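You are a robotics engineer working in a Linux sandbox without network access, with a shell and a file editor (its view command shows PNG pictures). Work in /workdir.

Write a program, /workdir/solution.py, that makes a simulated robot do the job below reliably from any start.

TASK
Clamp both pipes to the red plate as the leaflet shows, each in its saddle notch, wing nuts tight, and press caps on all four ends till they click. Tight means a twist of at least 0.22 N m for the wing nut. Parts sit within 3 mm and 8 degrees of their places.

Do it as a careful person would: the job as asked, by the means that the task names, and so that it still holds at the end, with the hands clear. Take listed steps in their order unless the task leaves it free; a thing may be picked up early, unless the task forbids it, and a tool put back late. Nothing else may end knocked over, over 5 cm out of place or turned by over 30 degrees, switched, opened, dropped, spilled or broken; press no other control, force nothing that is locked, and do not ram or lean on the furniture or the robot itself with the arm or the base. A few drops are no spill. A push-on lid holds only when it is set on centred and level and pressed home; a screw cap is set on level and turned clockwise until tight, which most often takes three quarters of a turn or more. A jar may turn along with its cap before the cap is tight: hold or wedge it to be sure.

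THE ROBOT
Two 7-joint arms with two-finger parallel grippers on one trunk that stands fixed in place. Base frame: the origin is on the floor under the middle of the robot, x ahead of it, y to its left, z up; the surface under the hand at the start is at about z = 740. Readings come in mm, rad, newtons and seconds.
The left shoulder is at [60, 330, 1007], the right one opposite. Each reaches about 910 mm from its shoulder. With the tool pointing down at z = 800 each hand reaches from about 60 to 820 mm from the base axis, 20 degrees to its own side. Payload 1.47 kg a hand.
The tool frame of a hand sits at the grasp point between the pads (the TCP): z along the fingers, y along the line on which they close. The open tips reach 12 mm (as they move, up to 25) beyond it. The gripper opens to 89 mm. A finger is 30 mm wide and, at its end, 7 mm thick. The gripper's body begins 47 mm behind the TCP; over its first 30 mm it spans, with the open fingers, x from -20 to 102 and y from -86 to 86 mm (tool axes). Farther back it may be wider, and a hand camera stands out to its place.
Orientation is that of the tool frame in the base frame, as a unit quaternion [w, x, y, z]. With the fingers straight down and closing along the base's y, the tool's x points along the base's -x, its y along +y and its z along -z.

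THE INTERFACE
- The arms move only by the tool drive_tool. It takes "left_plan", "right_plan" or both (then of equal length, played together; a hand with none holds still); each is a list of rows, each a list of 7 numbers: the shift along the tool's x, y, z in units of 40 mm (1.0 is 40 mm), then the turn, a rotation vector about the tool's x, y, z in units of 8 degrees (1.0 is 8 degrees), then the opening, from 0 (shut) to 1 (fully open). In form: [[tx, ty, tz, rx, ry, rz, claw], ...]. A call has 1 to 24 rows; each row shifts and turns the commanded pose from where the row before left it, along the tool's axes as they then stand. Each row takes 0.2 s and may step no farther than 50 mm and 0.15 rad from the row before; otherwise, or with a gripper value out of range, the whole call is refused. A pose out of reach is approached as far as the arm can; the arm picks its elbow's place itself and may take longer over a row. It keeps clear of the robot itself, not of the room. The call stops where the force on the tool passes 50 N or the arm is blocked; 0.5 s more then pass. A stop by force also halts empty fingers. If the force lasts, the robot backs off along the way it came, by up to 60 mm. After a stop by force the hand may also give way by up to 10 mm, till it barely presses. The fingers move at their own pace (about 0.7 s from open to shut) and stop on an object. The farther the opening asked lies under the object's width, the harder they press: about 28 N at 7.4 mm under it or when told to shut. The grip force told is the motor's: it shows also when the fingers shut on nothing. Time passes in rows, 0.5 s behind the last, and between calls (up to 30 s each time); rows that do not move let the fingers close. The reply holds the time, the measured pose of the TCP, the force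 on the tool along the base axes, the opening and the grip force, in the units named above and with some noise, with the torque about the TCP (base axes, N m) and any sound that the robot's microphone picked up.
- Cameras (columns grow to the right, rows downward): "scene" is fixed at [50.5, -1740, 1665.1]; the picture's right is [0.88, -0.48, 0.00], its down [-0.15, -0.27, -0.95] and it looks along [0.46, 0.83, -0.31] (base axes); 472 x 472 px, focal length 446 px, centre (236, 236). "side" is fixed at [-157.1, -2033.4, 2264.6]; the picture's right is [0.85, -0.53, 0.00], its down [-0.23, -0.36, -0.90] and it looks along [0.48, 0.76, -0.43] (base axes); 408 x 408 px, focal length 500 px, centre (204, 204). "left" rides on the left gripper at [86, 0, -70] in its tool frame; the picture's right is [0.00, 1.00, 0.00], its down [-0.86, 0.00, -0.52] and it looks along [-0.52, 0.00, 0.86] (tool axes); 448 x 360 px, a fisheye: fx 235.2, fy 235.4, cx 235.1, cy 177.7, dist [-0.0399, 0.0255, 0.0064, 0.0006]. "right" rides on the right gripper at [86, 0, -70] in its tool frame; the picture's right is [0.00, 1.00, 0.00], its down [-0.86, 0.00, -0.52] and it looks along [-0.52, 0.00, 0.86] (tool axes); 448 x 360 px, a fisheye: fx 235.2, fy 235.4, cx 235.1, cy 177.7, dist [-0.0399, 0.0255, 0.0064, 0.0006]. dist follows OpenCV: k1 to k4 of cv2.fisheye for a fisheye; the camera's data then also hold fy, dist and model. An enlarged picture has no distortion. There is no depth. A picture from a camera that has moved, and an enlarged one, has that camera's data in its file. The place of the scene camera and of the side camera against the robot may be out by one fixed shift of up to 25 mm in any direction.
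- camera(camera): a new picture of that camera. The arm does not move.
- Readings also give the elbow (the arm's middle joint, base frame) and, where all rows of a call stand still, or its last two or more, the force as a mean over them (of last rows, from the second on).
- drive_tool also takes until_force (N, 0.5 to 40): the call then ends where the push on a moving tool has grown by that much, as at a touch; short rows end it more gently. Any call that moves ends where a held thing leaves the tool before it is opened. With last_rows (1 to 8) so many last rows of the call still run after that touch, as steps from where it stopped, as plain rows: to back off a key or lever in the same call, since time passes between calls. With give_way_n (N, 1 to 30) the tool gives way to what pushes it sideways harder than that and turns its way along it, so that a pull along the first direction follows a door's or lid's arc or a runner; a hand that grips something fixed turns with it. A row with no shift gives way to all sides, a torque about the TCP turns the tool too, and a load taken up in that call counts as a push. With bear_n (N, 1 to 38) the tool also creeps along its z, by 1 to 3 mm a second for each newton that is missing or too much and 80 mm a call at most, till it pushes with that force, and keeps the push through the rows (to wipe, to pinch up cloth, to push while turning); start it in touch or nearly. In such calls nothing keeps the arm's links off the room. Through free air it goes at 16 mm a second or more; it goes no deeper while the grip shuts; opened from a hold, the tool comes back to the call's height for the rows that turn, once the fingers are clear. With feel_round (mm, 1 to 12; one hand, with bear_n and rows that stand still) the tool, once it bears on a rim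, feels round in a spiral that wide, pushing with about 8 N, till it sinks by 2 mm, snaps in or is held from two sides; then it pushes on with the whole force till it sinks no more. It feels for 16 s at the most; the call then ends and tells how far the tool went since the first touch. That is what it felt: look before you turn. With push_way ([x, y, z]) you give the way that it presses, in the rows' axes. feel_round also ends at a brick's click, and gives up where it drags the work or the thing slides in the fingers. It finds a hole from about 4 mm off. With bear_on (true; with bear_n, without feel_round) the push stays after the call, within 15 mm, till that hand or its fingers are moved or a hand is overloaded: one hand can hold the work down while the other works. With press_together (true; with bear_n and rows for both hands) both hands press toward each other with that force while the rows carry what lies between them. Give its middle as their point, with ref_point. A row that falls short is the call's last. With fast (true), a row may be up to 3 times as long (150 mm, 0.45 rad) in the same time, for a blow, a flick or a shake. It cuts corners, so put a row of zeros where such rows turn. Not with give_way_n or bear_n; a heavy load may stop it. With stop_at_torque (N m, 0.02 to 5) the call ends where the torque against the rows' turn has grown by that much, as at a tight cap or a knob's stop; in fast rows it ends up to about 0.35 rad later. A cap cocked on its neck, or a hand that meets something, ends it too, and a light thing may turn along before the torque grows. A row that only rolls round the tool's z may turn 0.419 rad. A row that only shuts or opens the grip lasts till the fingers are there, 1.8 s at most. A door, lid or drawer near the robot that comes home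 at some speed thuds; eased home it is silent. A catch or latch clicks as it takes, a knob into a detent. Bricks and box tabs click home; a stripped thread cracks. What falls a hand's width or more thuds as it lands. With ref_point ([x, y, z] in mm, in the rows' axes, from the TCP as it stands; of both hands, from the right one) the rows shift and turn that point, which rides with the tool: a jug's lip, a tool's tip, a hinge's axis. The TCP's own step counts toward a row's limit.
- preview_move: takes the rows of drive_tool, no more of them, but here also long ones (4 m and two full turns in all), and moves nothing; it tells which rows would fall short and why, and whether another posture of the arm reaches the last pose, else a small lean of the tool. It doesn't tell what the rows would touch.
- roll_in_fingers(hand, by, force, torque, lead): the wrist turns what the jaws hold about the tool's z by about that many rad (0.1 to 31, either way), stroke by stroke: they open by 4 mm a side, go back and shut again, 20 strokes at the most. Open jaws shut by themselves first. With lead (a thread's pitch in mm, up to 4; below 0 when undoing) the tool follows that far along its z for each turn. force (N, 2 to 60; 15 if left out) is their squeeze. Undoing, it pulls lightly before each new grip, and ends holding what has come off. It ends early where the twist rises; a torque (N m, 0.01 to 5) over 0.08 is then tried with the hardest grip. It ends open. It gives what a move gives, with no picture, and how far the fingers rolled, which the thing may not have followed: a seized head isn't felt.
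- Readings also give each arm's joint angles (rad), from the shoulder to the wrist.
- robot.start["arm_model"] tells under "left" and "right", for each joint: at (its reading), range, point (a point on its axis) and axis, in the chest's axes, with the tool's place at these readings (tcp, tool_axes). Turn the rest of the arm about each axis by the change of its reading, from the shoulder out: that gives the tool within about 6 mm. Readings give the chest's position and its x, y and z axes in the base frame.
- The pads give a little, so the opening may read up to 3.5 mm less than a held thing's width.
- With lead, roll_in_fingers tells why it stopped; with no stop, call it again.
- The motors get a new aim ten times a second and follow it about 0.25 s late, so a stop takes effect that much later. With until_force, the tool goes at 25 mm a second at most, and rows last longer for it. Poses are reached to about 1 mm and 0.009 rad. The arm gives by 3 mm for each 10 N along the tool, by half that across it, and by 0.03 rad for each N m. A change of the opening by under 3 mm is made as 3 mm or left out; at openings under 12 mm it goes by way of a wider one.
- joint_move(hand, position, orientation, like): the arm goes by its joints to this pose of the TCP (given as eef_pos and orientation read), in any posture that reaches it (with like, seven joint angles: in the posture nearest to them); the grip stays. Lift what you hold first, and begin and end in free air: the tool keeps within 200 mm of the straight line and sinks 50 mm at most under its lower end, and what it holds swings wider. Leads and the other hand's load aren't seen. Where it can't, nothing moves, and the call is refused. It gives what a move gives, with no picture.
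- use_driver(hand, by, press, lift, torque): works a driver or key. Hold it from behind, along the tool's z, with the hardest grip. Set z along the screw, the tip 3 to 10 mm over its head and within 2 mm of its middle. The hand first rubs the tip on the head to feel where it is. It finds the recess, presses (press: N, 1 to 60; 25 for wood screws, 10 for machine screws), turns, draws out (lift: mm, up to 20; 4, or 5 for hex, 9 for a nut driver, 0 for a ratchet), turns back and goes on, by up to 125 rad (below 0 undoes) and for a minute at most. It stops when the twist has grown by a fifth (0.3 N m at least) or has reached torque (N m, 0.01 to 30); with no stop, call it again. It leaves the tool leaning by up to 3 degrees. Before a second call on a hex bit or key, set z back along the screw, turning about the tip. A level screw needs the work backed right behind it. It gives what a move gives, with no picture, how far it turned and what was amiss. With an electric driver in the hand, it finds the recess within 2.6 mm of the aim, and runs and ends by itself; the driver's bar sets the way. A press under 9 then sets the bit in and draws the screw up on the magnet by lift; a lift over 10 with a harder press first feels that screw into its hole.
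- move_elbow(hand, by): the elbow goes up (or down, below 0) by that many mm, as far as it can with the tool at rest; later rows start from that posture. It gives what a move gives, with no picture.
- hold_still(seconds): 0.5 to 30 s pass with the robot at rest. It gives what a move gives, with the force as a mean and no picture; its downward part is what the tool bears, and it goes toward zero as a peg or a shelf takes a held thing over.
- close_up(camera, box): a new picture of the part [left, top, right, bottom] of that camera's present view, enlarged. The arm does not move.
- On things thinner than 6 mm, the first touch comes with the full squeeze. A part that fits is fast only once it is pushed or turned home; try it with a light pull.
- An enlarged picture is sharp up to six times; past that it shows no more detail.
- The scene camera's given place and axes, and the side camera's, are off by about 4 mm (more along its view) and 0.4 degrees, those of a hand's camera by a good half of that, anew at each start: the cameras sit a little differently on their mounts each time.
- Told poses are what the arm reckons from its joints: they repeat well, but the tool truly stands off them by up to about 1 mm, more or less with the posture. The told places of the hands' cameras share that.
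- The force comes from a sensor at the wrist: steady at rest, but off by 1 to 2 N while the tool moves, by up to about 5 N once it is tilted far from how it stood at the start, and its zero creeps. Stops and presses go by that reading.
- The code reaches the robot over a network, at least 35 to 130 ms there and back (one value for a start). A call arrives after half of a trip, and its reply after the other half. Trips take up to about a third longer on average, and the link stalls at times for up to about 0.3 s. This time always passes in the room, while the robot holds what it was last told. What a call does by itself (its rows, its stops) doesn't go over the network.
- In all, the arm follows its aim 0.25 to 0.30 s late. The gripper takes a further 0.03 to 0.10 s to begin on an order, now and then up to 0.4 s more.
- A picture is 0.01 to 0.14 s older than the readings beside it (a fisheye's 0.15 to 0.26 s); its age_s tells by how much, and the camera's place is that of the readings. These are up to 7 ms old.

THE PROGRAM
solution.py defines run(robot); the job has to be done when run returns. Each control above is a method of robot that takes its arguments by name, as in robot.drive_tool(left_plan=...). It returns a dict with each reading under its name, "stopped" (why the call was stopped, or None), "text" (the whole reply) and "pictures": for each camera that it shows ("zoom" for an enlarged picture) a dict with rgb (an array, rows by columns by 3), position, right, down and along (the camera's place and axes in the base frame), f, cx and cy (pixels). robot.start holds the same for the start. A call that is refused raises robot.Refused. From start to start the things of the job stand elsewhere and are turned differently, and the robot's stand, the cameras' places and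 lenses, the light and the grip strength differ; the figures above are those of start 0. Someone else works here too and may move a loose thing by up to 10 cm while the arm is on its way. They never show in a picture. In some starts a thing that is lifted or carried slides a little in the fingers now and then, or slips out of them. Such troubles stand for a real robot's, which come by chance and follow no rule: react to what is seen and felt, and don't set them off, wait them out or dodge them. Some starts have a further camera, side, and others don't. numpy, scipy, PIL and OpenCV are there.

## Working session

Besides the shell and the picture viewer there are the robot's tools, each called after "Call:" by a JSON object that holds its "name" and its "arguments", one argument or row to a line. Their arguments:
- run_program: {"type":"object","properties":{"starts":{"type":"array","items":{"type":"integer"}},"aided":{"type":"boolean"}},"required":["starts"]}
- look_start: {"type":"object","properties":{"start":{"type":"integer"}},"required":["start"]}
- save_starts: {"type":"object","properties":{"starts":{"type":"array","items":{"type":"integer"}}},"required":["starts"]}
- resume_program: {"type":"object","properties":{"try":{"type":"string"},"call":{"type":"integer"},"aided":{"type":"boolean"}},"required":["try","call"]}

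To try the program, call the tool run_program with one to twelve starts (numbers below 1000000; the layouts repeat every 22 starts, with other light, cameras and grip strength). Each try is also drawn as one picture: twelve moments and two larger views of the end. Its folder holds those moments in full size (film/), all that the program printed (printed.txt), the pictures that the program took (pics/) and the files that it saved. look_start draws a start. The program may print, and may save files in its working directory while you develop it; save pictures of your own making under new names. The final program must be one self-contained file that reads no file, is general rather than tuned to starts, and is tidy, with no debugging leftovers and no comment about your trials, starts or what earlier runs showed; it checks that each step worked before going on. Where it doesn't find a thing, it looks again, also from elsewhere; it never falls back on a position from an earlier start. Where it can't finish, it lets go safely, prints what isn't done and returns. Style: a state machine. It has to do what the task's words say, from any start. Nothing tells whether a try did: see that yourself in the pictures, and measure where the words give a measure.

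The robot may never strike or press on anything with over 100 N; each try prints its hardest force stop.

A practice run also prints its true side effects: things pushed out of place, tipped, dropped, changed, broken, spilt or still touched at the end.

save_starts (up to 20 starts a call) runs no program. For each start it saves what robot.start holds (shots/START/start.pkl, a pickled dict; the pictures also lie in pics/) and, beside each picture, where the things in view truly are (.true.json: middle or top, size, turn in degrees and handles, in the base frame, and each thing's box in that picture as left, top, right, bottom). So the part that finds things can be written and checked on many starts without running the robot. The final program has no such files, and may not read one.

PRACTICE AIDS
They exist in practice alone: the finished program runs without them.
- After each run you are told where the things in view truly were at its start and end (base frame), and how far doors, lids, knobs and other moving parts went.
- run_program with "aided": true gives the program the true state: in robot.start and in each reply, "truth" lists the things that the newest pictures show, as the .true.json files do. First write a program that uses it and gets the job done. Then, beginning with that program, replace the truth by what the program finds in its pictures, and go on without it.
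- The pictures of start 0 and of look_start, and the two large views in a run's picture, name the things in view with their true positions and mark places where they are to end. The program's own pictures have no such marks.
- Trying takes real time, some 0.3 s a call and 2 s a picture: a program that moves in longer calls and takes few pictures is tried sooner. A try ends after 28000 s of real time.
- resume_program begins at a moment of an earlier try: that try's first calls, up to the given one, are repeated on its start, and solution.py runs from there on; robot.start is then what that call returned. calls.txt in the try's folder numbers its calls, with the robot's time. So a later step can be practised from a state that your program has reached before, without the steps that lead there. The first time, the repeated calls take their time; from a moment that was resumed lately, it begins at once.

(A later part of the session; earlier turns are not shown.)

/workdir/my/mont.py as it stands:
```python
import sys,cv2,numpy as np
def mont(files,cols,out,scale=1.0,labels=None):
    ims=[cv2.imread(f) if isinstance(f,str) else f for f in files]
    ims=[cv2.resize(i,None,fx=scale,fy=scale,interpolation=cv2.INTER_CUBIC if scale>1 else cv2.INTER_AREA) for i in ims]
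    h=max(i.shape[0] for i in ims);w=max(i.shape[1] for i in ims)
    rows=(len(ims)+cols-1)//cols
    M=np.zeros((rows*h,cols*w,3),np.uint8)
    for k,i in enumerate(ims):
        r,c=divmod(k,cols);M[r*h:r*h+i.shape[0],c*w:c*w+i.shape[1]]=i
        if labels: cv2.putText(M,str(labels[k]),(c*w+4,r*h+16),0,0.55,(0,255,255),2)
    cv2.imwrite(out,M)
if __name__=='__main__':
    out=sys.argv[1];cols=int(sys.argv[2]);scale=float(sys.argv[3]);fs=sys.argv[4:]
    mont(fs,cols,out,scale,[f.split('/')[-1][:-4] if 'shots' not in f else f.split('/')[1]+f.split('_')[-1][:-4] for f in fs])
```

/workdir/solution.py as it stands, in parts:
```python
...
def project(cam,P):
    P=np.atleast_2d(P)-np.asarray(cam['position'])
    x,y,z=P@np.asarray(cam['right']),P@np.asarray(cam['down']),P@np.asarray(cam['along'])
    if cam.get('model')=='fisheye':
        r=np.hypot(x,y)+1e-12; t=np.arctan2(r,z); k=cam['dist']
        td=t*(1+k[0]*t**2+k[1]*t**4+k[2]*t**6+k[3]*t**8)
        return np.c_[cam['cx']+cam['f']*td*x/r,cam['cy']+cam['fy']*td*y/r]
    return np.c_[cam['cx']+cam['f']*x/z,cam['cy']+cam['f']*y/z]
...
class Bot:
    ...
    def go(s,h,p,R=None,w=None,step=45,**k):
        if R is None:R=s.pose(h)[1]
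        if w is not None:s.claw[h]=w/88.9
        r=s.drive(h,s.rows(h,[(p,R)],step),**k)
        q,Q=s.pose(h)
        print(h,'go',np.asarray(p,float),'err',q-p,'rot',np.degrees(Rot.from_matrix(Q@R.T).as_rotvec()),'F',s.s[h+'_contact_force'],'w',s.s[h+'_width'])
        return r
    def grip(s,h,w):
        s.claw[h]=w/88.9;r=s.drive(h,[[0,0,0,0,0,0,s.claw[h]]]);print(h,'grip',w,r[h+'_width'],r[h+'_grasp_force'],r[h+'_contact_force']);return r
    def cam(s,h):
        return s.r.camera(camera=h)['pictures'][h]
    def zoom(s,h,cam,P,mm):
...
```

```bash
mkdir -p /workdir/src; cd /workdir/src; cat > a_head.py <<'E'
"""Clamp two U-pipes to the red plate and cap their ends.

Lengths are in mm, angles in rad, and poses are 4 x 4 matrices in the base frame.
Parts are spotted by colour in the pictures of the hand cameras and measured by
fitting their outlines. A state machine takes the leaflet's steps in order and
checks each one before it goes on.
"""
import itertools

import cv2
import numpy as np
from scipy import ndimage
from scipy.optimize import least_squares
from scipy.spatial.transform import Rotation

DEG = np.pi / 180


class Trouble(Exception):
    """A step did not go as planned; the message says what was noticed."""


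# ---------------------------------------------------------------- poses

def shift(x=0.0, y=0.0, z=0.0):
    pose = np.eye(4)
    pose[:3, 3] = x, y, z
    return pose


def turn(x=0.0, y=0.0, z=0.0):
    pose = np.eye(4)
    pose[:3, :3] = Rotation.from_rotvec([x, y, z]).as_matrix()
    return pose


def inv(pose):
    return np.linalg.inv(pose)


def at(pose):
    return pose[:3, 3]


def rotvec(pose):
    return Rotation.from_matrix(pose[:3, :3]).as_rotvec()


def carry(pose, points):
    return np.asarray(points, float) @ pose[:3, :3].T + at(pose)


def nudge(pose, by):
    """The pose shifted by by[:3] and turned about its own origin by by[3:], in the outer axes."""
    return shift(*(at(pose) + by[:3])) @ turn(*by[3:]) @ shift(*-at(pose)) @ pose


def raised(pose, height):
    return shift(z=height) @ pose


def norm(vector):
    return float(np.linalg.norm(vector))


def wrap(angle):
    return (angle + np.pi) % (2 * np.pi) - np.pi


def heading(pose):
    """The turn about the vertical, as told by the pose's y axis."""
    return np.arctan2(-pose[0, 1], pose[1, 1])


def gap(a, b):
    """The distance and the angle between two poses."""
    return norm(at(a) - at(b)), norm(rotvec(inv(a) @ b))


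DOWN = turn(y=np.pi)


def upright(position, yaw):
    """A tool pose with the fingers straight down; at yaw 0 the camera is on the robot's side."""
    return shift(*position) @ turn(z=yaw) @ DOWN


# ---------------------------------------------------------------- shapes

class Shape:
    """A union of convex solids that stands out from its surroundings by one colour."""

    def __init__(self, colour, solids):
        self.colour = colour
        self.solids = solids
        self.corners = np.vstack(solids)

    def moved(self, pose):
        return Shape(self.colour, [carry(pose, solid) for solid in self.solids])


def block(xs, ys, zs):
    return np.array(list(itertools.product(xs, ys, zs)), float)


def slab(half_x, half_y, low, high):
    return block((-half_x, half_x), (-half_y, half_y), (low, high))


def ring(radius, z=0.0, sides=24):
    angles = np.arange(sides) * 2 * np.pi / sides
    return np.c_[radius * np.sin(angles), radius * np.cos(angles), np.full(sides, z)]


def rod(radius, low, high, sides=24):
    return np.r_[ring(radius, low, sides), ring(radius, high, sides)]


ALONG_X = turn(y=np.pi / 2)

# The plate's frame lies in the middle of its top, with x away from the robot.
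PLATE_HEIGHT = 26.0
PAD_TOP = 2.85
STUD_TOP = 49.0
STUDS = [shift(-47.1, 85.1), shift(-47.1, -85.1)]
PLATE = [Shape('red', [slab(87.6, 135.1, -6, 0)]),
         Shape('not red', [carry(stud, slab(16.7, 35.5, 0, PAD_TOP)) for stud in STUDS]
               + [slab(8.4, 38.4, 0, 0.1) + (-57.2, 0, 0)])]

# A saddle's, a cover's and a nut's frame lies in the middle of its underside, with y along it.
SADDLE_HEIGHT = 13.6
NOTCH_HEIGHT = 14.0
COVER_HEIGHT = 4.5


def saddle_shape():
    arc = np.linspace(0.05, np.pi - 0.05, 7)
    top = [(-33.85, SADDLE_HEIGHT)]
    for middle in (-20.1, 20.1):
        top += zip(middle - 8.26 * np.cos(arc), NOTCH_HEIGHT - 8.26 * np.sin(arc))
    top.append((33.85, SADDLE_HEIGHT))
    return Shape('green', [np.array([(x, y, z) for x in (-15.1, 15.1) for y, z in (a, b, (a[0], 0), (b[0], 0))])
                           for a, b in zip(top, top[1:])])


def nut_shape():
    wing = [(6.8, 11.2), (7.45, 2.8), (10.9, 3.4), (17.8, 9.95), (19.3, 15.1), (17.9, 19.5), (14.2, 20), (10.7, 17.2)]
    wings = [np.array([(x, side * y, z) for x in (-2.2, 2.2) for y, z in wing]) for side in (1, -1)]
    return Shape('yellow', [np.r_[ring(8.4), ring(7.3, 11.2)]] + wings)


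def pipe_path(half_span, depth, bend):
    """Points (x, y, heading) on a pipe's centre line; its frame lies between the two hexagons."""
    half = [(-20.5, -half_span, 0.0)]
    half += [(depth - bend + bend * np.sin(a), bend - half_span - bend * np.cos(a), a)
             for a in np.linspace(0, np.pi / 2, 7)]
    return half + [(x, -y, np.pi - a) for x, y, a in half[::-1]]


def pipe_shapes(half_span, depth, bend):
    hexagon = carry(ALONG_X, rod(12.7, -7.5, 7.5, 6))
    rings = [carry(shift(x, y) @ turn(z=a) @ ALONG_X, ring(8, 0, 16)) for x, y, a in pipe_path(half_span, depth, bend)]
    return [Shape('yellow', [hexagon + (0, half_span, 0), hexagon - (0, half_span, 0)]),
            Shape('steel', [np.r_[a, b] for a, b in zip(rings, rings[1:])])]


LOWER = [saddle_shape()]
UPPER = [saddle_shape().moved(shift(z=SADDLE_HEIGHT) @ turn(y=np.pi))]
COVER = [Shape('steel', [slab(15, 34.3, 0, COVER_HEIGHT)])]
NUT = [nut_shape()]
CAP = [Shape('yellow', [carry(ALONG_X, rod(10.5, -10, 10))])]
INNER = pipe_shapes(65, 140, 30)
OUTER = pipe_shapes(105, 180.6, 48)


# ---------------------------------------------------------------- the gripper

FULL_OPENING = 88.9
CAMERA_TILT = np.arcsin(0.5172)
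MOUNT = shift(85.8, 0, -69.9) @ turn(y=-CAMERA_TILT) @ turn(z=np.pi / 2)


def tip_reach(opening):
    """How far the fingertips stand beyond the TCP."""
    return np.sqrt(55 ** 2 - (opening / 2 - 9) ** 2) - 31.9


def finger_boxes(opening):
    """The two fingers as boxes (low corner, high corner) in the tool frame."""
    tip, face = tip_reach(opening), opening / 2
    one = np.array([[(-13.9, face, tip - 36), (13.9, face + 1, tip)],
                    [(-16.4, face + 1, tip - 38), (16.4, face + 7, tip - 1)],
                    [(-8.1, face + 1, tip - 38), (8.1, face + 14.1, tip - 9.75)]])
    return np.r_[one, np.sort(one * (1, -1, 1), axis=1)]


def gripper_boxes(opening):
    """The fingers, their links and the palm as boxes in the tool frame."""
    tip, face = tip_reach(opening), opening / 2
    links = np.array([[(-17, face, tip - 54), (17, face + 24, tip - 36)],
                      [(-20, face + 5, -90), (20, face + 42, tip - 52)]])
    palm = [[(-38, -66, -160), (38, 66, -47)]]
    return np.r_[finger_boxes(opening), links, np.sort(links * (1, -1, 1), axis=1), palm]


CAMERA_BOX = np.array([[(20, -35, -125), (104, 35, -47)]], float)


def finger_shape(opening):
    return Shape('dark', [block(*box.T) for box in finger_boxes(opening)])
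E
cat > b_vision.py <<'E'


# ---------------------------------------------------------------- pictures

class View:
    """A picture of a hand camera, with the hand's pose and opening at that moment."""

    def __init__(self, picture, arm):
        self.arm = arm
        self.opening = arm.opening
        self.rgb = np.asarray(picture['rgb'])
        self.size = np.array(self.rgb.shape[1::-1])
        self.focal = np.array([picture['f'], picture.get('fy', picture['f'])])
        self.centre = np.array([picture['cx'] - 0.3, picture['cy'] - 0.4])
        self.bend = picture['dist'] if picture.get('model') == 'fisheye' else None
        u, _, vt = np.linalg.svd(np.c_[picture['right'], picture['down'], picture['along']])
        told = shift(*picture['position'])
        told[:3, :3] = u @ vt
        self.tool = told @ inv(MOUNT)
        self.layers = {}

    @property
    def pose(self):
        return self.tool @ self.arm.mount

    def pixels(self, points):
        """Where points given in the camera's frame show in the picture."""
        off_axis = np.maximum(np.hypot(points[:, 0], points[:, 1]), 1e-9)
        if self.bend is None:
            radius = off_axis / np.maximum(points[:, 2], 1e-3)
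        else:
            angle = np.arctan2(off_axis, points[:, 2])
            radius = angle * np.polyval([*self.bend[::-1], 1], angle ** 2)
        return self.centre + self.focal * points[:, :2] * (radius / off_axis)[:, None]

    def project(self, points):
        return self.pixels(carry(inv(self.pose), points))

    def shows(self, points, margin=3.0):
        """Which points lie in the picture and are not hidden by the gripper, grown by margin."""
        uv = self.project(points)
        seen = ((uv > 3) & (uv < self.size - 4)).all(axis=1)
        eye = at(self.arm.mount)
        rays = carry(inv(self.tool), points) - eye
        rays[rays == 0] = 1e-9
        for low, high in gripper_boxes(self.opening):
            a, b = (low - margin - eye) / rays, (high + margin - eye) / rays
            enter, leave = np.minimum(a, b).max(axis=1), np.maximum(a, b).min(axis=1)
            seen &= (enter > leave) | (enter > 1) | (leave < 0)
        return seen

    def layer(self, colour):
        """How strongly each pixel shows the colour, in units of the table's brightness."""
        if colour not in self.layers:
            red, green, blue = cv2.split(self.balanced())
            strength = {'red': lambda: np.maximum(red - (green + blue) / 2, 0),
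                        'not red': lambda: -self.layer('red'),
                        'green': lambda: np.maximum(green - np.maximum(red, blue), 0),
                        'yellow': lambda: np.maximum(np.minimum(red, green) - blue, 0),
                        'steel': lambda: np.minimum(np.minimum(red, green), blue),
                        'light': lambda: np.maximum(np.maximum(red, green), blue),
                        'dark': lambda: -self.layer('light')}
            self.layers[colour] = strength[colour]()
        return self.layers[colour]

    def balanced(self):
        if 'all' not in self.layers:
            self.layers['all'] = cv2.GaussianBlur(self.rgb.astype(np.float32), (0, 0), 0.8) / self.arm.grey
        return self.layers['all']

    def mask(self, colour):
        """How surely each pixel has the colour, from 0 to 1."""
        light = self.layer('light') + 0.05
        if colour == 'steel':
            return ramp(self.layer('steel'), 1.15, 1.4) * ramp(self.layer('steel') / light, 0.65, 0.8)
        if colour == 'dark':
            return ramp(light, 0.75, 0.5)
        low, high = {'red': (0.2, 0.35), 'green': (0.12, 0.25), 'yellow': (0.12, 0.25), 'cap': (0.45, 0.6)}[colour]
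        return ramp(self.layer('yellow' if colour == 'cap' else colour) / light, low, high)


def ramp(values, zero, one):
    return np.clip((values - zero) / (one - zero), 0, 1)


def sample(image, uv):
    return ndimage.map_coordinates(image, [uv[..., 1], uv[..., 0]], order=1, mode='nearest')


def silhouette(view, shape, seen):
    """Points on the shape's outline, in its own frame, and their outward normals in the picture.

    seen is the shape's pose in the camera's frame.
    """
    covered = np.zeros(view.rgb.shape[:2], np.uint8)
    points, normals = [np.zeros((0, 3))], [np.zeros((0, 2))]
    for solid in shape.solids:
        uv = np.clip(view.pixels(carry(seen, solid)), -3000, 3000)
        hull = cv2.convexHull(uv.astype(np.float32), clockwise=False, returnPoints=False)[:, 0]
        cv2.fillConvexPoly(covered, np.round(uv[hull] * 16).astype(np.int32), 1, shift=4)
        for a, b in zip(hull, np.roll(hull, -1)):
            along = uv[b] - uv[a]
            length = norm(along)
            if length > 1:
                count = max(1, int(length / 4))
                share = (np.arange(count)[:, None] + 0.5) / count
                points.append(solid[a] * (1 - share) + solid[b] * share)
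                normals.append(np.tile([along[1] / length, -along[0] / length], (count, 1)))
    points, normals = np.vstack(points), np.vstack(normals)
    outside = view.pixels(carry(seen, points)) + 2 * normals
    keep = ((outside > 3) & (outside < view.size - 4)).all(axis=1) & (sample(covered, outside) == 0)
    return points[keep], normals[keep]


def find_edges(image, uv, normals, reach):
    """For each point, where along its normal the image falls most steeply, and by how much."""
    steps = np.arange(-reach - 2, reach + 2.01, 0.5)
    profile = sample(image, uv[:, None] + steps[:, None] * normals[:, None])
    fall = profile[:, :-6] - profile[:, 6:]
    best = fall[:, 1:-1].argmax(axis=1) + 1
    before, peak, after = (fall[np.arange(len(uv)), best + k] for k in (-1, 0, 1))
    fine = np.clip(0.5 * (before - after) / np.minimum(before - 2 * peak + after, -1e-9), -1, 1)
    return steps[best + 3] + 0.5 * fine, peak


def align(sightings, placing, slack, reaches):
    """Find the parameters x that lay the outlines of shapes on the edges in pictures.

    sightings lists (view, shape), and placing(x) gives each shape's pose in its camera's frame.
    x starts at 0 and is held there within about slack; reaches are the mm searched in each round.
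    Returns x and the share of the visible outline that lies on an edge.
    """
    slack = np.asarray(slack, float)
    x = np.zeros(len(slack))

    def match(reach):
        found = []
        for (view, shape), seen in zip(sightings, placing(x)):
            points, normals = silhouette(view, shape, seen)
            if shape.colour == 'dark':
                keep = points[:, 2] > shape.corners[:, 2].max() - 27
            else:
                keep = view.shows(carry(view.pose @ seen, points), 0.7)
            points, normals = points[keep], normals[keep]
            uv = view.pixels(carry(seen, points))
            grain = carry(seen, points)[:, 2] / view.focal[0]
            span = max(1.5, reach / np.median(grain)) if keep.any() else 1.5
            offsets, contrast = find_edges(view.layer(shape.colour), uv, normals, min(span, 60))
            found.append((points, normals, uv + offsets[:, None] * normals, grain, contrast > 0.05))
        return found

    def misses(values, found):
        return np.concatenate([(((view.pixels(carry(seen, points)) - edges) * normals).sum(axis=1) * grain)
                               for (view, _), seen, (points, normals, edges, grain, _)
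                               in zip(sightings, placing(values), found)])

    for reach in reaches:
        found = match(reach)
        clear = np.concatenate([entry[4] for entry in found])
        if clear.sum() < 12:
            return x, 0.0
        spread = max(0.25, reach / 4)
        weight = np.sqrt(40 * len(sightings) / clear.sum()) / spread

        def cost(scaled):
            miss = misses(scaled * slack, found)[clear] / spread
            return np.r_[np.sign(miss) * np.sqrt(np.log1p(miss ** 2)) * weight * spread, scaled]

        x = least_squares(cost, x / slack, diff_step=None, max_nfev=12).x * slack
    found = match(1.5)
    clear = np.concatenate([entry[4] for entry in found])
    return x, float(np.mean(clear & (np.abs(misses(x, found)) < 0.6))) if len(clear) > 12 else 0.0


def fit(shapes, views, guess, slack, reaches=(6, 3, 1.5, 1), axes=np.eye(4)):
    """The pose near guess at which shapes match the views, and how well they do (0 to 1).

    slack is the doubt in its shift and turn along the given axes.
    """
    sightings = list(itertools.product(views, shapes))
    cameras = [inv(view.pose) for view, _ in sightings]
    local = inv(axes) @ guess

    def placing(x):
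        pose = axes @ nudge(local, x)
        return [camera @ pose for camera in cameras]

    x, support = align(sightings, placing, slack, reaches)
    return axes @ nudge(local, x), support


class Plan:
    """A view redrawn as a map of one level, seen from above; rows run along x, columns along y."""

    def __init__(self, view, level, low, high, cell):
        self.view, self.level, self.low, self.cell = view, level, np.asarray(low, float), cell
        xs, ys = np.meshgrid(np.arange(low[0], high[0], cell), np.arange(low[1], high[1], cell), indexing='ij')
        self.points = np.stack([xs, ys, np.full(xs.shape, level)], axis=-1)
        flat = self.points.reshape(-1, 3)
        self.uv = view.project(flat).reshape(*xs.shape, 2).astype(np.float32)
        sight = at(view.pose) - flat
        steep = np.hypot(sight[:, 0], sight[:, 1]) < 1.45 * sight[:, 2]
        self.valid = (view.shows(flat) & steep).reshape(xs.shape)

    def redraw(self, image):
        return cv2.remap(image, self.uv, None, cv2.INTER_LINEAR)

    def mask(self, colour):
        return self.redraw(self.view.mask(colour)) * self.valid

    def largest(self, mask):
        """The points of the mask's largest patch."""
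        labels, count = ndimage.label(mask)
        return self.points[labels == 1 + np.bincount(labels.ravel(), minlength=2)[1:].argmax()]
E
cat > c_arm.py <<'E'


# ---------------------------------------------------------------- an arm

class Arm:
    """One arm with its gripper and camera; aim is the pose that it was last sent to."""

    def __init__(self, robot, name):
        self.robot, self.name = robot, name
        self.side = 1 if name == 'left' else -1
        self.shoulder = np.array([60.0, self.side * 330.0])
        self.reply = robot.start
        self.aim = self.measured()
        self.claw = 1.0
        self.mount = MOUNT
        self.grey = np.full(3, 110, np.float32)
        self.lens = View(robot.start['pictures'][name], self)
        self.plate = None
        self.parked = False

    def reading(self, what):
        return np.asarray(self.reply[f'{self.name}_{what}'], float)

    @property
    def opening(self):
        return float(self.reading('width'))

    @property
    def table(self):
        return at(self.plate)[2] - PLATE_HEIGHT

    def measured(self):
        pose = shift(*self.reading('eef_pos'))
        pose[:3, :3] = Rotation.from_quat(np.roll(self.reading('orientation'), -1)).as_matrix()
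        return pose

    def posture(self, pose):
        """The tool's lean (a level rotation vector) and its yaw, unwrapped round the wrist's middle."""
        axis = np.cross([0, 0, -1], pose[:3, 2])
        lean = axis / max(norm(axis), 1e-9) * np.arccos(np.clip(-pose[2, 2], -1, 1))
        middle = self.easy_yaw(carry(pose, (0, 0, -250)))
        return lean, middle + wrap(heading(turn(*-lean) @ pose) - middle)

    def easy_yaw(self, point):
        """The yaw at which the wrist is in the middle of its travel."""
        x, y = point[:2] - self.shoulder
        return np.pi + np.arctan2(y, x)

    def twist(self, pose):
        return self.posture(pose)[1] - self.easy_yaw(carry(pose, (0, 0, -250)))

    def path(self, goals, step):
        """Poses from the aim through the goals, each within one row of the one before."""
        poses = [self.aim]
        for goal in goals:
            a, b = (np.r_[at(pose), np.hstack(self.posture(pose))] for pose in (poses[-1], goal))
            count = int(max(norm((b - a)[:3]) / step, (norm((b - a)[3:6]) + abs(b - a)[6]) / 0.14)) + 1
            poses += [shift(*q[:3]) @ turn(*q[3:6]) @ turn(z=q[6]) @ DOWN for q in np.linspace(a, b, count + 1)[1:]]
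        return poses

    def rows(self, poses):
        steps = [inv(a) @ b for a, b in zip(poses, poses[1:])]
        return [[*map(float, at(step) / 40), *map(float, rotvec(step) / (8 * DEG)), self.claw] for step in steps]

    def follow(self, poses, **options):
        """Drive along poses that begin at the aim. Returns whether it got through without a stop."""
        self.parked = False
        for first in range(0, len(poses) - 1, 24):
            part = poses[first:first + 25]
            self.reply = self.robot.drive_tool(**{f'{self.name}_plan': self.rows(part)}, **options)
            self.aim = part[-1]
            if self.reply['stopped']:
                self.aim = self.measured()
                return False
        return True

    def move(self, *goals, step=45.0, opening=None):
        """Go through free air."""
        if opening is not None:
            self.claw = min(1.0, opening / FULL_OPENING)
        if not self.follow(self.path(goals, step)):
            raise Trouble(f'the {self.name} arm was stopped: {self.reply["stopped"]}')
        distance, angle = gap(self.aim, self.measured())
        if distance > 4 or angle > 2 * DEG:
            self.aim = self.measured()
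            raise Trouble(f'the {self.name} arm fell short by {distance:.0f} mm and {angle / DEG:.0f} degrees')

    def feel(self, way, force, step=2.0):
        """Move by way until the push grows by force. Returns the part of the way that is left."""
        start, way = self.aim, np.asarray(way, float)
        if self.follow(self.path([shift(*way) @ start], step), until_force=force):
            return 0.0
        gone = (at(self.aim) - at(start)) @ way / norm(way)
        self.aim = shift(*(way * gone / norm(way))) @ start
        return norm(way) - gone

    def grip(self, opening):
        """Drive the fingers to the opening, or until they hold something; returns the opening read."""
        self.claw = min(1.0, opening / FULL_OPENING)
        self.follow([self.aim] * 2)
        return self.opening

    def rest(self, seconds=0.5):
        self.reply = self.robot.hold_still(seconds=seconds)

    def park(self):
        """Go out of the other arm's way, into a posture from which the whole table is reached."""
        if not self.parked:
            home = upright((380, self.side * 430, 1000), np.pi)
            self.reply = self.robot.joint_move(hand=self.name, position=at(home).tolist(), orientation=[0, 1, 0, 0],
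                                               like=[0, -0.34, 0, 2.35, 0, 1.14, 0])
            self.aim, self.parked = self.measured(), True

    def look(self):
        return self.noted(self.robot.camera(camera=self.name)['pictures'][self.name])

    def zoom(self, points, margin=8.0):
        """An enlarged picture of the points and so many mm around them."""
        seen = carry(inv(self.aim @ self.mount), points)
        uv = self.lens.pixels(seen)
        half = np.maximum(np.ptp(uv, axis=0) / 2 + margin * self.lens.focal / norm(seen.mean(axis=0)), 38)
        middle = np.clip((uv.min(axis=0) + uv.max(axis=0)) / 2, 0, self.lens.size)
        box = np.r_[np.maximum(middle - half, 0), np.minimum(middle + half, self.lens.size)]
        return self.noted(self.robot.close_up(camera=self.name, box=[int(v) for v in box])['pictures']['zoom'])

    def noted(self, picture):
        """A picture tells the tool's pose finely, so the aim is drawn toward it."""
        view = View(picture, self)
        self.aim = nudge(self.aim, 0.5 * np.r_[at(view.tool) - at(self.aim), rotvec(view.tool @ inv(self.aim))])
        return view
E
cat > d_job.py <<'E'


def corners(shapes, pose):
    return carry(pose, np.vstack([shape.corners for shape in shapes]))


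def find_plate(arm, view):
    """A rough pose of the plate from the red patch in the view; its size tells its height."""
    level = 766.0
    for _ in range(2):
        plan = Plan(view, level, (350, -350), (850, 350), 2.0)
        patch = plan.largest(plan.mask('red') > 0.5)[:, :2].astype(np.float32)
        if len(patch) < 5000:
            return None
        middle, sides, angle = cv2.minAreaRect(patch)
        scale = 270.2 / max(sides)
        eye = at(view.pose)
        centre = eye + (np.r_[middle, level] - eye) * scale
        level = centre[2]
    if abs(min(sides) * scale - 177) > 10:
        return None
    return shift(*centre) @ turn(z=(angle * DEG + np.pi / 4) % (np.pi / 2) - np.pi / 4)


def calibrate(arm):
    """Find the plate and the camera's true seat on the hand, from pictures of the plate and the fingers."""
    arm.move(upright((560, arm.side * 40, 1040), np.pi), opening=FULL_OPENING)
    view = arm.look()
    plan = Plan(view, 740, (400, -300), (700, 300), 4.0)
    arm.grey = np.median(plan.redraw(view.rgb)[plan.valid & (plan.mask('red') < 0.1)], axis=0).astype(np.float32)
    view.layers.clear()
    plate = find_plate(arm, view)
    if plate is None:
        raise Trouble('the plate was not found')
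    views = []
    for x, y, yaw in ((-10, 0, 180), (-30, 0, 180 + arm.side * 90), (-30, 0, 180), (-30, 0, 180 - arm.side * 90), (-20, 0, 180 - arm.side * 170)):
        if x == -30 and yaw == 180:
            continue
        arm.move(upright(carry(plate, (x, y, 175)), yaw * DEG))
        views.append(arm.zoom(corners(PLATE, plate)))
    plate, _ = fit(PLATE, views[:1], plate, (10, 10, 10, 1e-6, 1e-6, 0.05), (12, 6, 3))
    arm.move(upright(carry(plate, (-60, arm.side * 330, 175)), np.pi))
    sightings = list(itertools.product(views, PLATE))
    for opening in (60, 25):
        arm.grip(opening)
        arm.rest()
        fingers = finger_shape(arm.opening)
        sightings.append((arm.zoom(carry(arm.aim, fingers.corners[fingers.corners[:, 2] > -5]), 12), fingers))

    def unpack(x):
        return MOUNT @ shift(*x[:3]) @ turn(*x[3:6]), nudge(plate, np.r_[x[6:9], 0, 0, x[9]])

    def placing(x):
        mount, pose = unpack(x)
        return [inv(mount) if shape.colour == 'dark' else inv(view.tool @ mount) @ pose for view, shape in sightings]

    x, support = align(sightings, placing, (4, 4, 6, 0.01, 0.01, 0.01, 10, 10, 10, 0.03), (8, 5, 3, 2, 1.2, 1))
    print(arm.name, 'calibrated', x[:3].round(2), (x[3:6] / DEG).round(2), at(unpack(x)[1]).round(2), round(heading(plate) / DEG, 2), round(support, 2))
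    if support < 0.6:
        raise Trouble('the pictures of the plate and the fingers do not agree')
    arm.mount, arm.plate = unpack(x)
E
cat > dev.py <<'E'


# ================================================================ DEV ONLY
import pickle, time
np.set_printoptions(precision=2, suppress=True, linewidth=170)
TILES = []
_align = align
def tile(view, items, label=''):
    im = np.ascontiguousarray(view.rgb[:, :, ::-1])
    for shape, seen in items:
        p, n = silhouette(view, shape, seen)
        ok = view.shows(carry(view.pose @ seen, p), 0.7) if shape.colour != 'dark' else np.ones(len(p), bool)
        for q, o in zip(view.pixels(carry(seen, p)), ok):
            cv2.circle(im, tuple(np.round(q * 4).astype(int)), 3, (255, 0, 255) if o else (255, 128, 0), -1, cv2.LINE_AA, 2)
    cv2.putText(im, f'{len(TILES)} {label}', (3, 15), 0, 0.5, (0, 255, 255), 1)
    TILES.append(im)
def align(sightings, placing, slack, reaches):
    x, s = _align(sightings, placing, slack, reaches)
    by = {}
    for (v, sh), seen in zip(sightings, placing(x)):
        by.setdefault(id(v), (v, []))[1].append((sh, seen))
    for v, items in by.values():
        tile(v, items, f'{s:.2f}')
    return x, s
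def flush(cols=5, per=20, s=0.8):
    for k in range(0, len(TILES), per):
        ims = [cv2.resize(i, None, fx=s, fy=s, interpolation=cv2.INTER_AREA) for i in TILES[k:k + per]]
        w = int(449 * s) + 1
        M = np.zeros((((len(ims) + cols - 1) // cols) * w, cols * w, 3), np.uint8)
        for j, i in enumerate(ims):
            r, c = divmod(j, cols); i = i[:w, :w]; M[r * w:r * w + i.shape[0], c * w:c * w + i.shape[1]] = i
        cv2.imwrite(f'tiles{k // per:02d}.png', M)
class Counter:
    def __init__(s, robot): s.robot = robot; s.n = 0; s.start = robot.start; s.Refused = robot.Refused
    def __getattr__(s, k):
        f = getattr(s.robot, k)
        def g(**kw):
            s.n += 1; r = f(**kw); s.last = r; return r
        return g
def snap(robot, cam, point, half, label=''):
    c = robot.start['pictures'][cam]; d = np.asarray(point) - c['position']
    u = c['cx'] + c['f'] * (d @ c['right']) / (d @ c['along']); v = c['cy'] + c['f'] * (d @ c['down']) / (d @ c['along'])
    a = max(25, half * c['f'] / norm(d))
    im = robot.close_up(camera=cam, box=[int(max(0, u - a)), int(max(0, v - a)), int(u + a), int(v + a)])['pictures']['zoom']['rgb'][:, :, ::-1].copy()
    cv2.putText(im, f'{len(TILES)} {label}', (3, 15), 0, 0.5, (0, 255, 255), 1); TILES.append(im)
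def ft(arm, label=''):
    arm.rest(0.6); r = arm.reply
    print(label, 'F', np.array(r.get(arm.name + '_mean force', r[arm.name + '_contact_force'])), 'T', np.array(r[arm.name + '_ft_torque']).round(3).tolist(), 'w', arm.opening, 'g', r[arm.name + '_grasp_force'], 'p', at(arm.measured()))
def show(T): return f'{at(T)} rv {rotvec(T) / DEG}'
E
cat > /workdir/my/mk.sh <<'E'
#!/bin/bash
# usage: mk.sh [experiment.py]  (no argument: the final program)
cd /workdir/src
if [ -z "$1" ]; then cat [a-z]_*.py > ../solution.py; else cat [a-z]_*.py dev.py "$1" > ../solution.py; fi
python3 -c "import ast;ast.parse(open('/workdir/solution.py').read())"
E
cat > x1.py <<'E'
def run(robot):
    robot = Counter(robot)
    try:
        L, R = Arm(robot, 'left'), Arm(robot, 'right')
        R.park(); L.park()
        out = {}
        for arm in (R, L):
            t = time.time(); calibrate(arm); print('t', time.time() - t, robot.n, arm.grey)
            arm.grip(88.9)
            views = []
            for x, y in ((620, 400), (480, 430), (450, 130), (620, 130)):
                arm.move(upright((x, arm.side * y, arm.table + 260), np.pi)); views.append(robot.camera(camera=arm.name)['pictures'][arm.name])
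            out[arm.name] = dict(mount=arm.mount, plate=arm.plate, grey=arm.grey, views=views)
            arm.park()
        pickle.dump(out, open('cal.pkl', 'wb'))
    finally:
        flush()
E
bash /workdir/my/mk.sh x1.py
```

```text
(no output)
```

Call:
{"name": "run_program", "arguments": {
  "starts": [0,1,17,19]
}}

```text
start 0: the program crashed; ended at 10 s after 4 calls; force stops 0; side effects: none; picture: runs/009_start0/film.png
truly, at the start (base frame, mm): 
truly, at the end (base frame, mm): 
Traceback (most recent call last):
  File "solution.py", line 672, in run
    t = time.time(); calibrate(arm); print('t', time.time() - t, robot.n, arm.grey)
                     ~~~~~~~~~^^^^^
  File "solution.py", line 588, in calibrate
    raise Trouble('the plate was not found')
<run_path>.Trouble: the plate was not found

start 1: the program crashed; ended at 9 s after 4 calls; force stops 0; side effects: none; picture: runs/009_start1/film.png
truly, at the start (base frame, mm): 
truly, at the end (base frame, mm): 
Traceback (most recent call last):
  File "solution.py", line 672, in run
    t = time.time(); calibrate(arm); print('t', time.time() - t, robot.n, arm.grey)
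                     ~~~~~~~~~^^^^^
  File "solution.py", line 588, in calibrate
    raise Trouble('the plate was not found')
<run_path>.Trouble: the plate was not found

start 17: the program crashed; ended at 9 s after 4 calls; force stops 0; side effects: none; picture: runs/009_start17/film.png
truly, at the start (base frame, mm): 
truly, at the end (base frame, mm): 
Traceback (most recent call last):
  File "solution.py", line 672, in run
    t = time.time(); calibrate(arm); print('t', time.time() - t, robot.n, arm.grey)
                     ~~~~~~~~~^^^^^
  File "solution.py", line 588, in calibrate
    raise Trouble('the plate was not found')
<run_path>.Trouble: the plate was not found

start 19: the program crashed; ended at 10 s after 4 calls; force stops 0; side effects: none; picture: runs/009_start19/film.png
truly, at the start (base frame, mm): 
truly, at the end (base frame, mm): 
Traceback (most recent call last):
  File "solution.py", line 672, in run
    t = time.time(); calibrate(arm); print('t', time.time() - t, robot.n, arm.grey)
                     ~~~~~~~~~^^^^^
  File "solution.py", line 588, in calibrate
    raise Trouble('the plate was not found')
<run_path>.Trouble: the plate was not found
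```

```bash
cd /workdir; python3 my/mont.py my/a.png 4 1.0 runs/009_start*/pics/004_right.png; cat runs/009_start0/calls.txt | cut -c1-200
```

```text
1 3.3 s joint_move
2 6.8 s joint_move
3 9.5 s drive_tool
4 9.5 s camera[ WARN:0@0.009] global loadsave.cpp:275 findDecoder imread_('runs/009_start*/pics/004_right.png'): can't open/read file: check file path/integrity
Traceback (most recent call last):
  File "/workdir/my/mont.py", line 14, in <module>
    mont(fs,cols,out,scale,[f.split('/')[-1][:-4] if 'shots' not in f else f.split('/')[1]+f.split('_')[-1][:-4] for f in fs])
    ~~~~^^^^^^^^^^^^^^^^^^^^^^^^^^^^^^^^^^^^^^^^^^^^^^^^^^^^^^^^^^^^^^^^^^^^^^^^^^^^^^^^^^^^^^^^^^^^^^^^^^^^^^^^^^^^^^^^^^^^^^
  File "/workdir/my/mont.py", line 4, in mont
    ims=[cv2.resize(i,None,fx=scale,fy=scale,interpolation=cv2.INTER_CUBIC if scale>1 else cv2.INTER_AREA) for i in ims]
         ~~~~~~~~~~^^^^^^^^^^^^^^^^^^^^^^^^^^^^^^^^^^^^^^^^^^^^^^^^^^^^^^^^^^^^^^^^^^^^^^^^^^^^^^^^^^^^^^^
cv2.error: OpenCV(4.12.0) /io/opencv/modules/imgproc/src/resize.cpp:4208: error: (-215:Assertion failed) !ssize.empty() in function 'resize'
```

View /workdir/my/a.png

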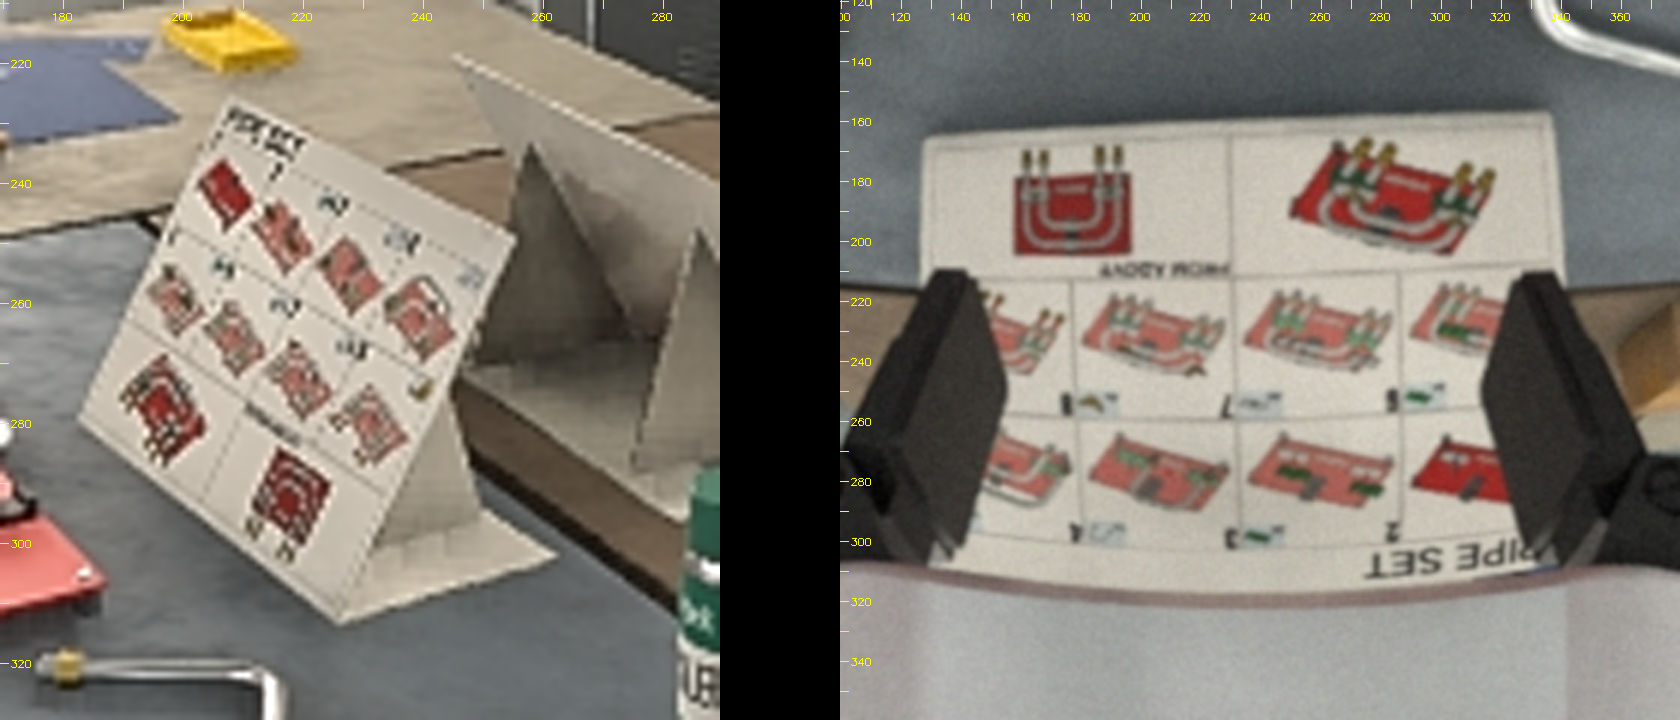

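```bash
cd /workdir; ls runs/009_start0/pics; python3 my/mont.py my/a.png 4 1.0 $(ls runs/009_start*/pics/*_right.png | grep -v 000_)
```

```text
000_left.json
000_left.png
000_right.json
000_right.png
000_scene.json
000_scene.png
000_side.json
000_side.png
005_right.json
005_right.png
```

View /workdir/my/a.png

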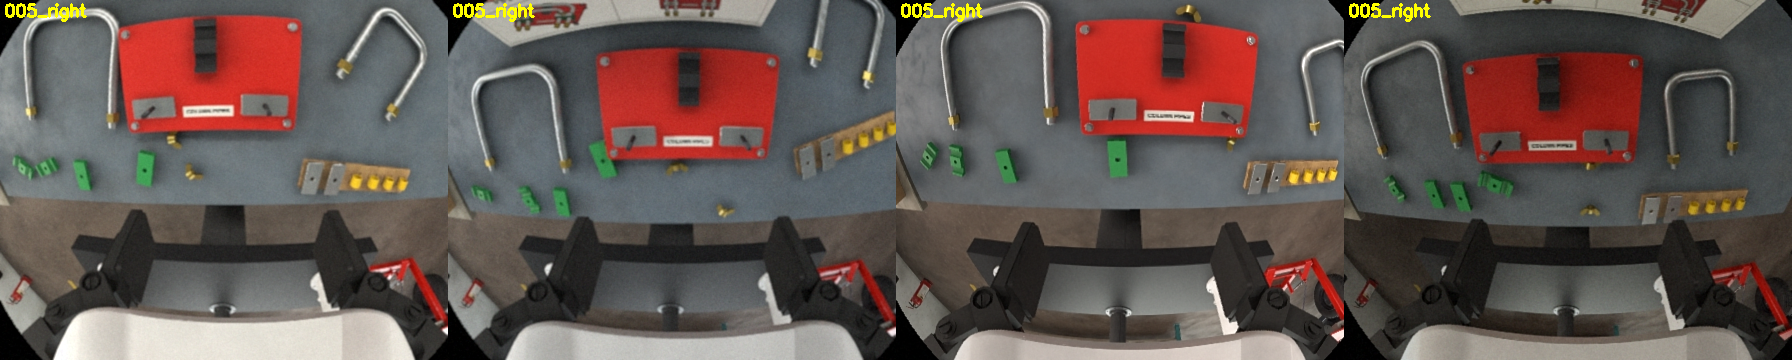

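```bash
cd /workdir/src; cat > off.py <<'E'
import glob,json,sys,os
sys.path.insert(0,'/workdir/my')
from mont import mont
for f in sorted(glob.glob('/workdir/src/[a-z]_*.py'))+['/workdir/src/dev.py']: exec(compile(open(f).read(),f,'exec'))
def load(path):
    c=json.load(open(path[:-4]+'.json'));c={k:(np.array(v) if isinstance(v,list) else v) for k,v in c.items()}
    c['rgb']=cv2.imread(path)[:,:,::-1].copy();return c
class Fake:
    opening=88.9;mount=MOUNT;grey=np.full(3,110,np.float32);plate=None
    def __init__(s,**k): s.__dict__.update(k)
    @property
    def table(s): return at(s.plate)[2]-PLATE_HEIGHT
E
cat > t.py <<'E'
exec(open('off.py').read())
v=View(load('/workdir/runs/009_start0/pics/005_right.png'),Fake())
print(show(v.tool))
plan=Plan(v,766,(350,-350),(850,350),2.)
print(plan.valid.mean(), plan.mask('red').sum(), v.mask('red').sum())
patch = plan.largest(plan.mask('red') > 0.5)[:, :2].astype(np.float32);print(len(patch),cv2.minAreaRect(patch))
print(find_plate(None,v))
E
python3 t.py
```

```text
[ 559.53  -38.59 1037.91] rv [179.72   0.05  -0.22]
0.7834971428571429 12095.43 21170.266
10317 ((599.0, 3.0), (274.0, 202.0), 90.0)
None
```

```bash
cd /workdir/src; python3 - <<'E'
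s=open('b_vision.py').read()
s=s.replace("np.maximum(red - (green + blue) / 2, 0)","np.maximum(red - np.maximum(green, blue), 0)").replace("'red': (0.2, 0.35)","'red': (0.33, 0.48)")
open('b_vision.py','w').write(s)
E
cat > t.py <<'E'
exec(open('off.py').read())
for f in glob.glob('/workdir/runs/009_start*/pics/005_right.png'):
    v=View(load(f),Fake())
    print(show(find_plate(None,v)))
E
python3 t.py;bash /workdir/my/mk.sh x1.py
```

```text
[560.94 -47.01 765.49] rv [0. 0. 0.]
[609.71   2.33 765.47] rv [0. 0. 0.]
[554.93   3.03 768.01] rv [0. 0. 0.]
[607.26 -97.61 770.53] rv [0. 0. 0.]
```

Call:
{"name": "run_program", "arguments": {
  "starts": [0,1,17,19]
}}

```text
start 0: the program ran to its end; ended at 83 s after 56 calls; force stops 0; side effects: none; picture: runs/010_start0/film.png
truly, at the start (base frame, mm): 
truly, at the end (base frame, mm): 
right calibrated [ 0.69  2.42 -3.98] [-0.08 -0.22 -0.02] [606.16   1.23 766.21] -0.17 0.63
t 23.268701314926147 19 [105. 114. 114.]
left calibrated [ 0.79  0.65 -3.98] [-0.13 -0.4   0.38] [607.26   0.83 766.79] 0.19 0.81
t 19.98304772377014 46 [ 93. 102. 104.]

start 1: the program ran to its end; ended at 80 s after 56 calls; force stops 0; side effects: none; picture: runs/010_start1/film.png
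truly, at the start (base frame, mm): 
truly, at the end (base frame, mm): 
right calibrated [-0.42 -0.74 -0.69] [-0.3   0.17  0.09] [557.74 -47.99 765.48] 0.05 0.65
t 23.432815074920654 19 [83. 90. 93.]
left calibrated [ 0.31  0.74 -1.58] [-0.11  0.17 -0.14] [556.14 -50.24 767.19] -0.07 0.84
t 19.403231382369995 46 [83. 87. 88.]

start 17: the program crashed; ended at 71 s after 46 calls; force stops 0; side effects: none; picture: runs/010_start17/film.png
truly, at the start (base frame, mm): 
truly, at the end (base frame, mm): 
right calibrated [ 0.48 -1.73  0.81] [ 0.49  0.04 -0.08] [607.45 -99.19 765.68] 0.22 0.63
t 21.60205602645874 19 [ 97. 101. 101.]
left calibrated [-0.28  2.57  1.62] [-0.15 -0.13  0.07] [607.81 -98.18 766.68] -0.1 0.57
Traceback (most recent call last):
  File "solution.py", line 672, in run
    t = time.time(); calibrate(arm); print('t', time.time() - t, robot.n, arm.grey)
                     ~~~~~~~~~^^^^^
  File "solution.py", line 614, in calibrate
    raise Trouble('the pictures of the plate and the fingers do not agree')
<run_path>.Trouble: the pictures of the plate and the fingers do not agree

start 19: the program ran to its end; ended at 86 s after 56 calls; force stops 0; side effects: none; picture: runs/010_start19/film.png
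truly, at the start (base frame, mm): 
truly, at the end (base frame, mm): 
right calibrated [ 0.98 -1.73 -0.29] [-0.1  -0.09  0.08] [556.72   1.34 766.97] -0.21 0.82
t 23.4580717086792 19 [63. 67. 65.]
left calibrated [ 0.33 -1.77  0.21] [-0.14 -0.27 -0.23] [556.77   1.23 767.86] -0.25 0.73
t 19.169376373291016 46 [85. 88. 85.]
```

```bash
cd /workdir; python3 my/mont.py my/a.png 1 1.0 runs/010_start0/tiles00.png runs/010_start17/tiles00.png
```

```text
(no output)
```

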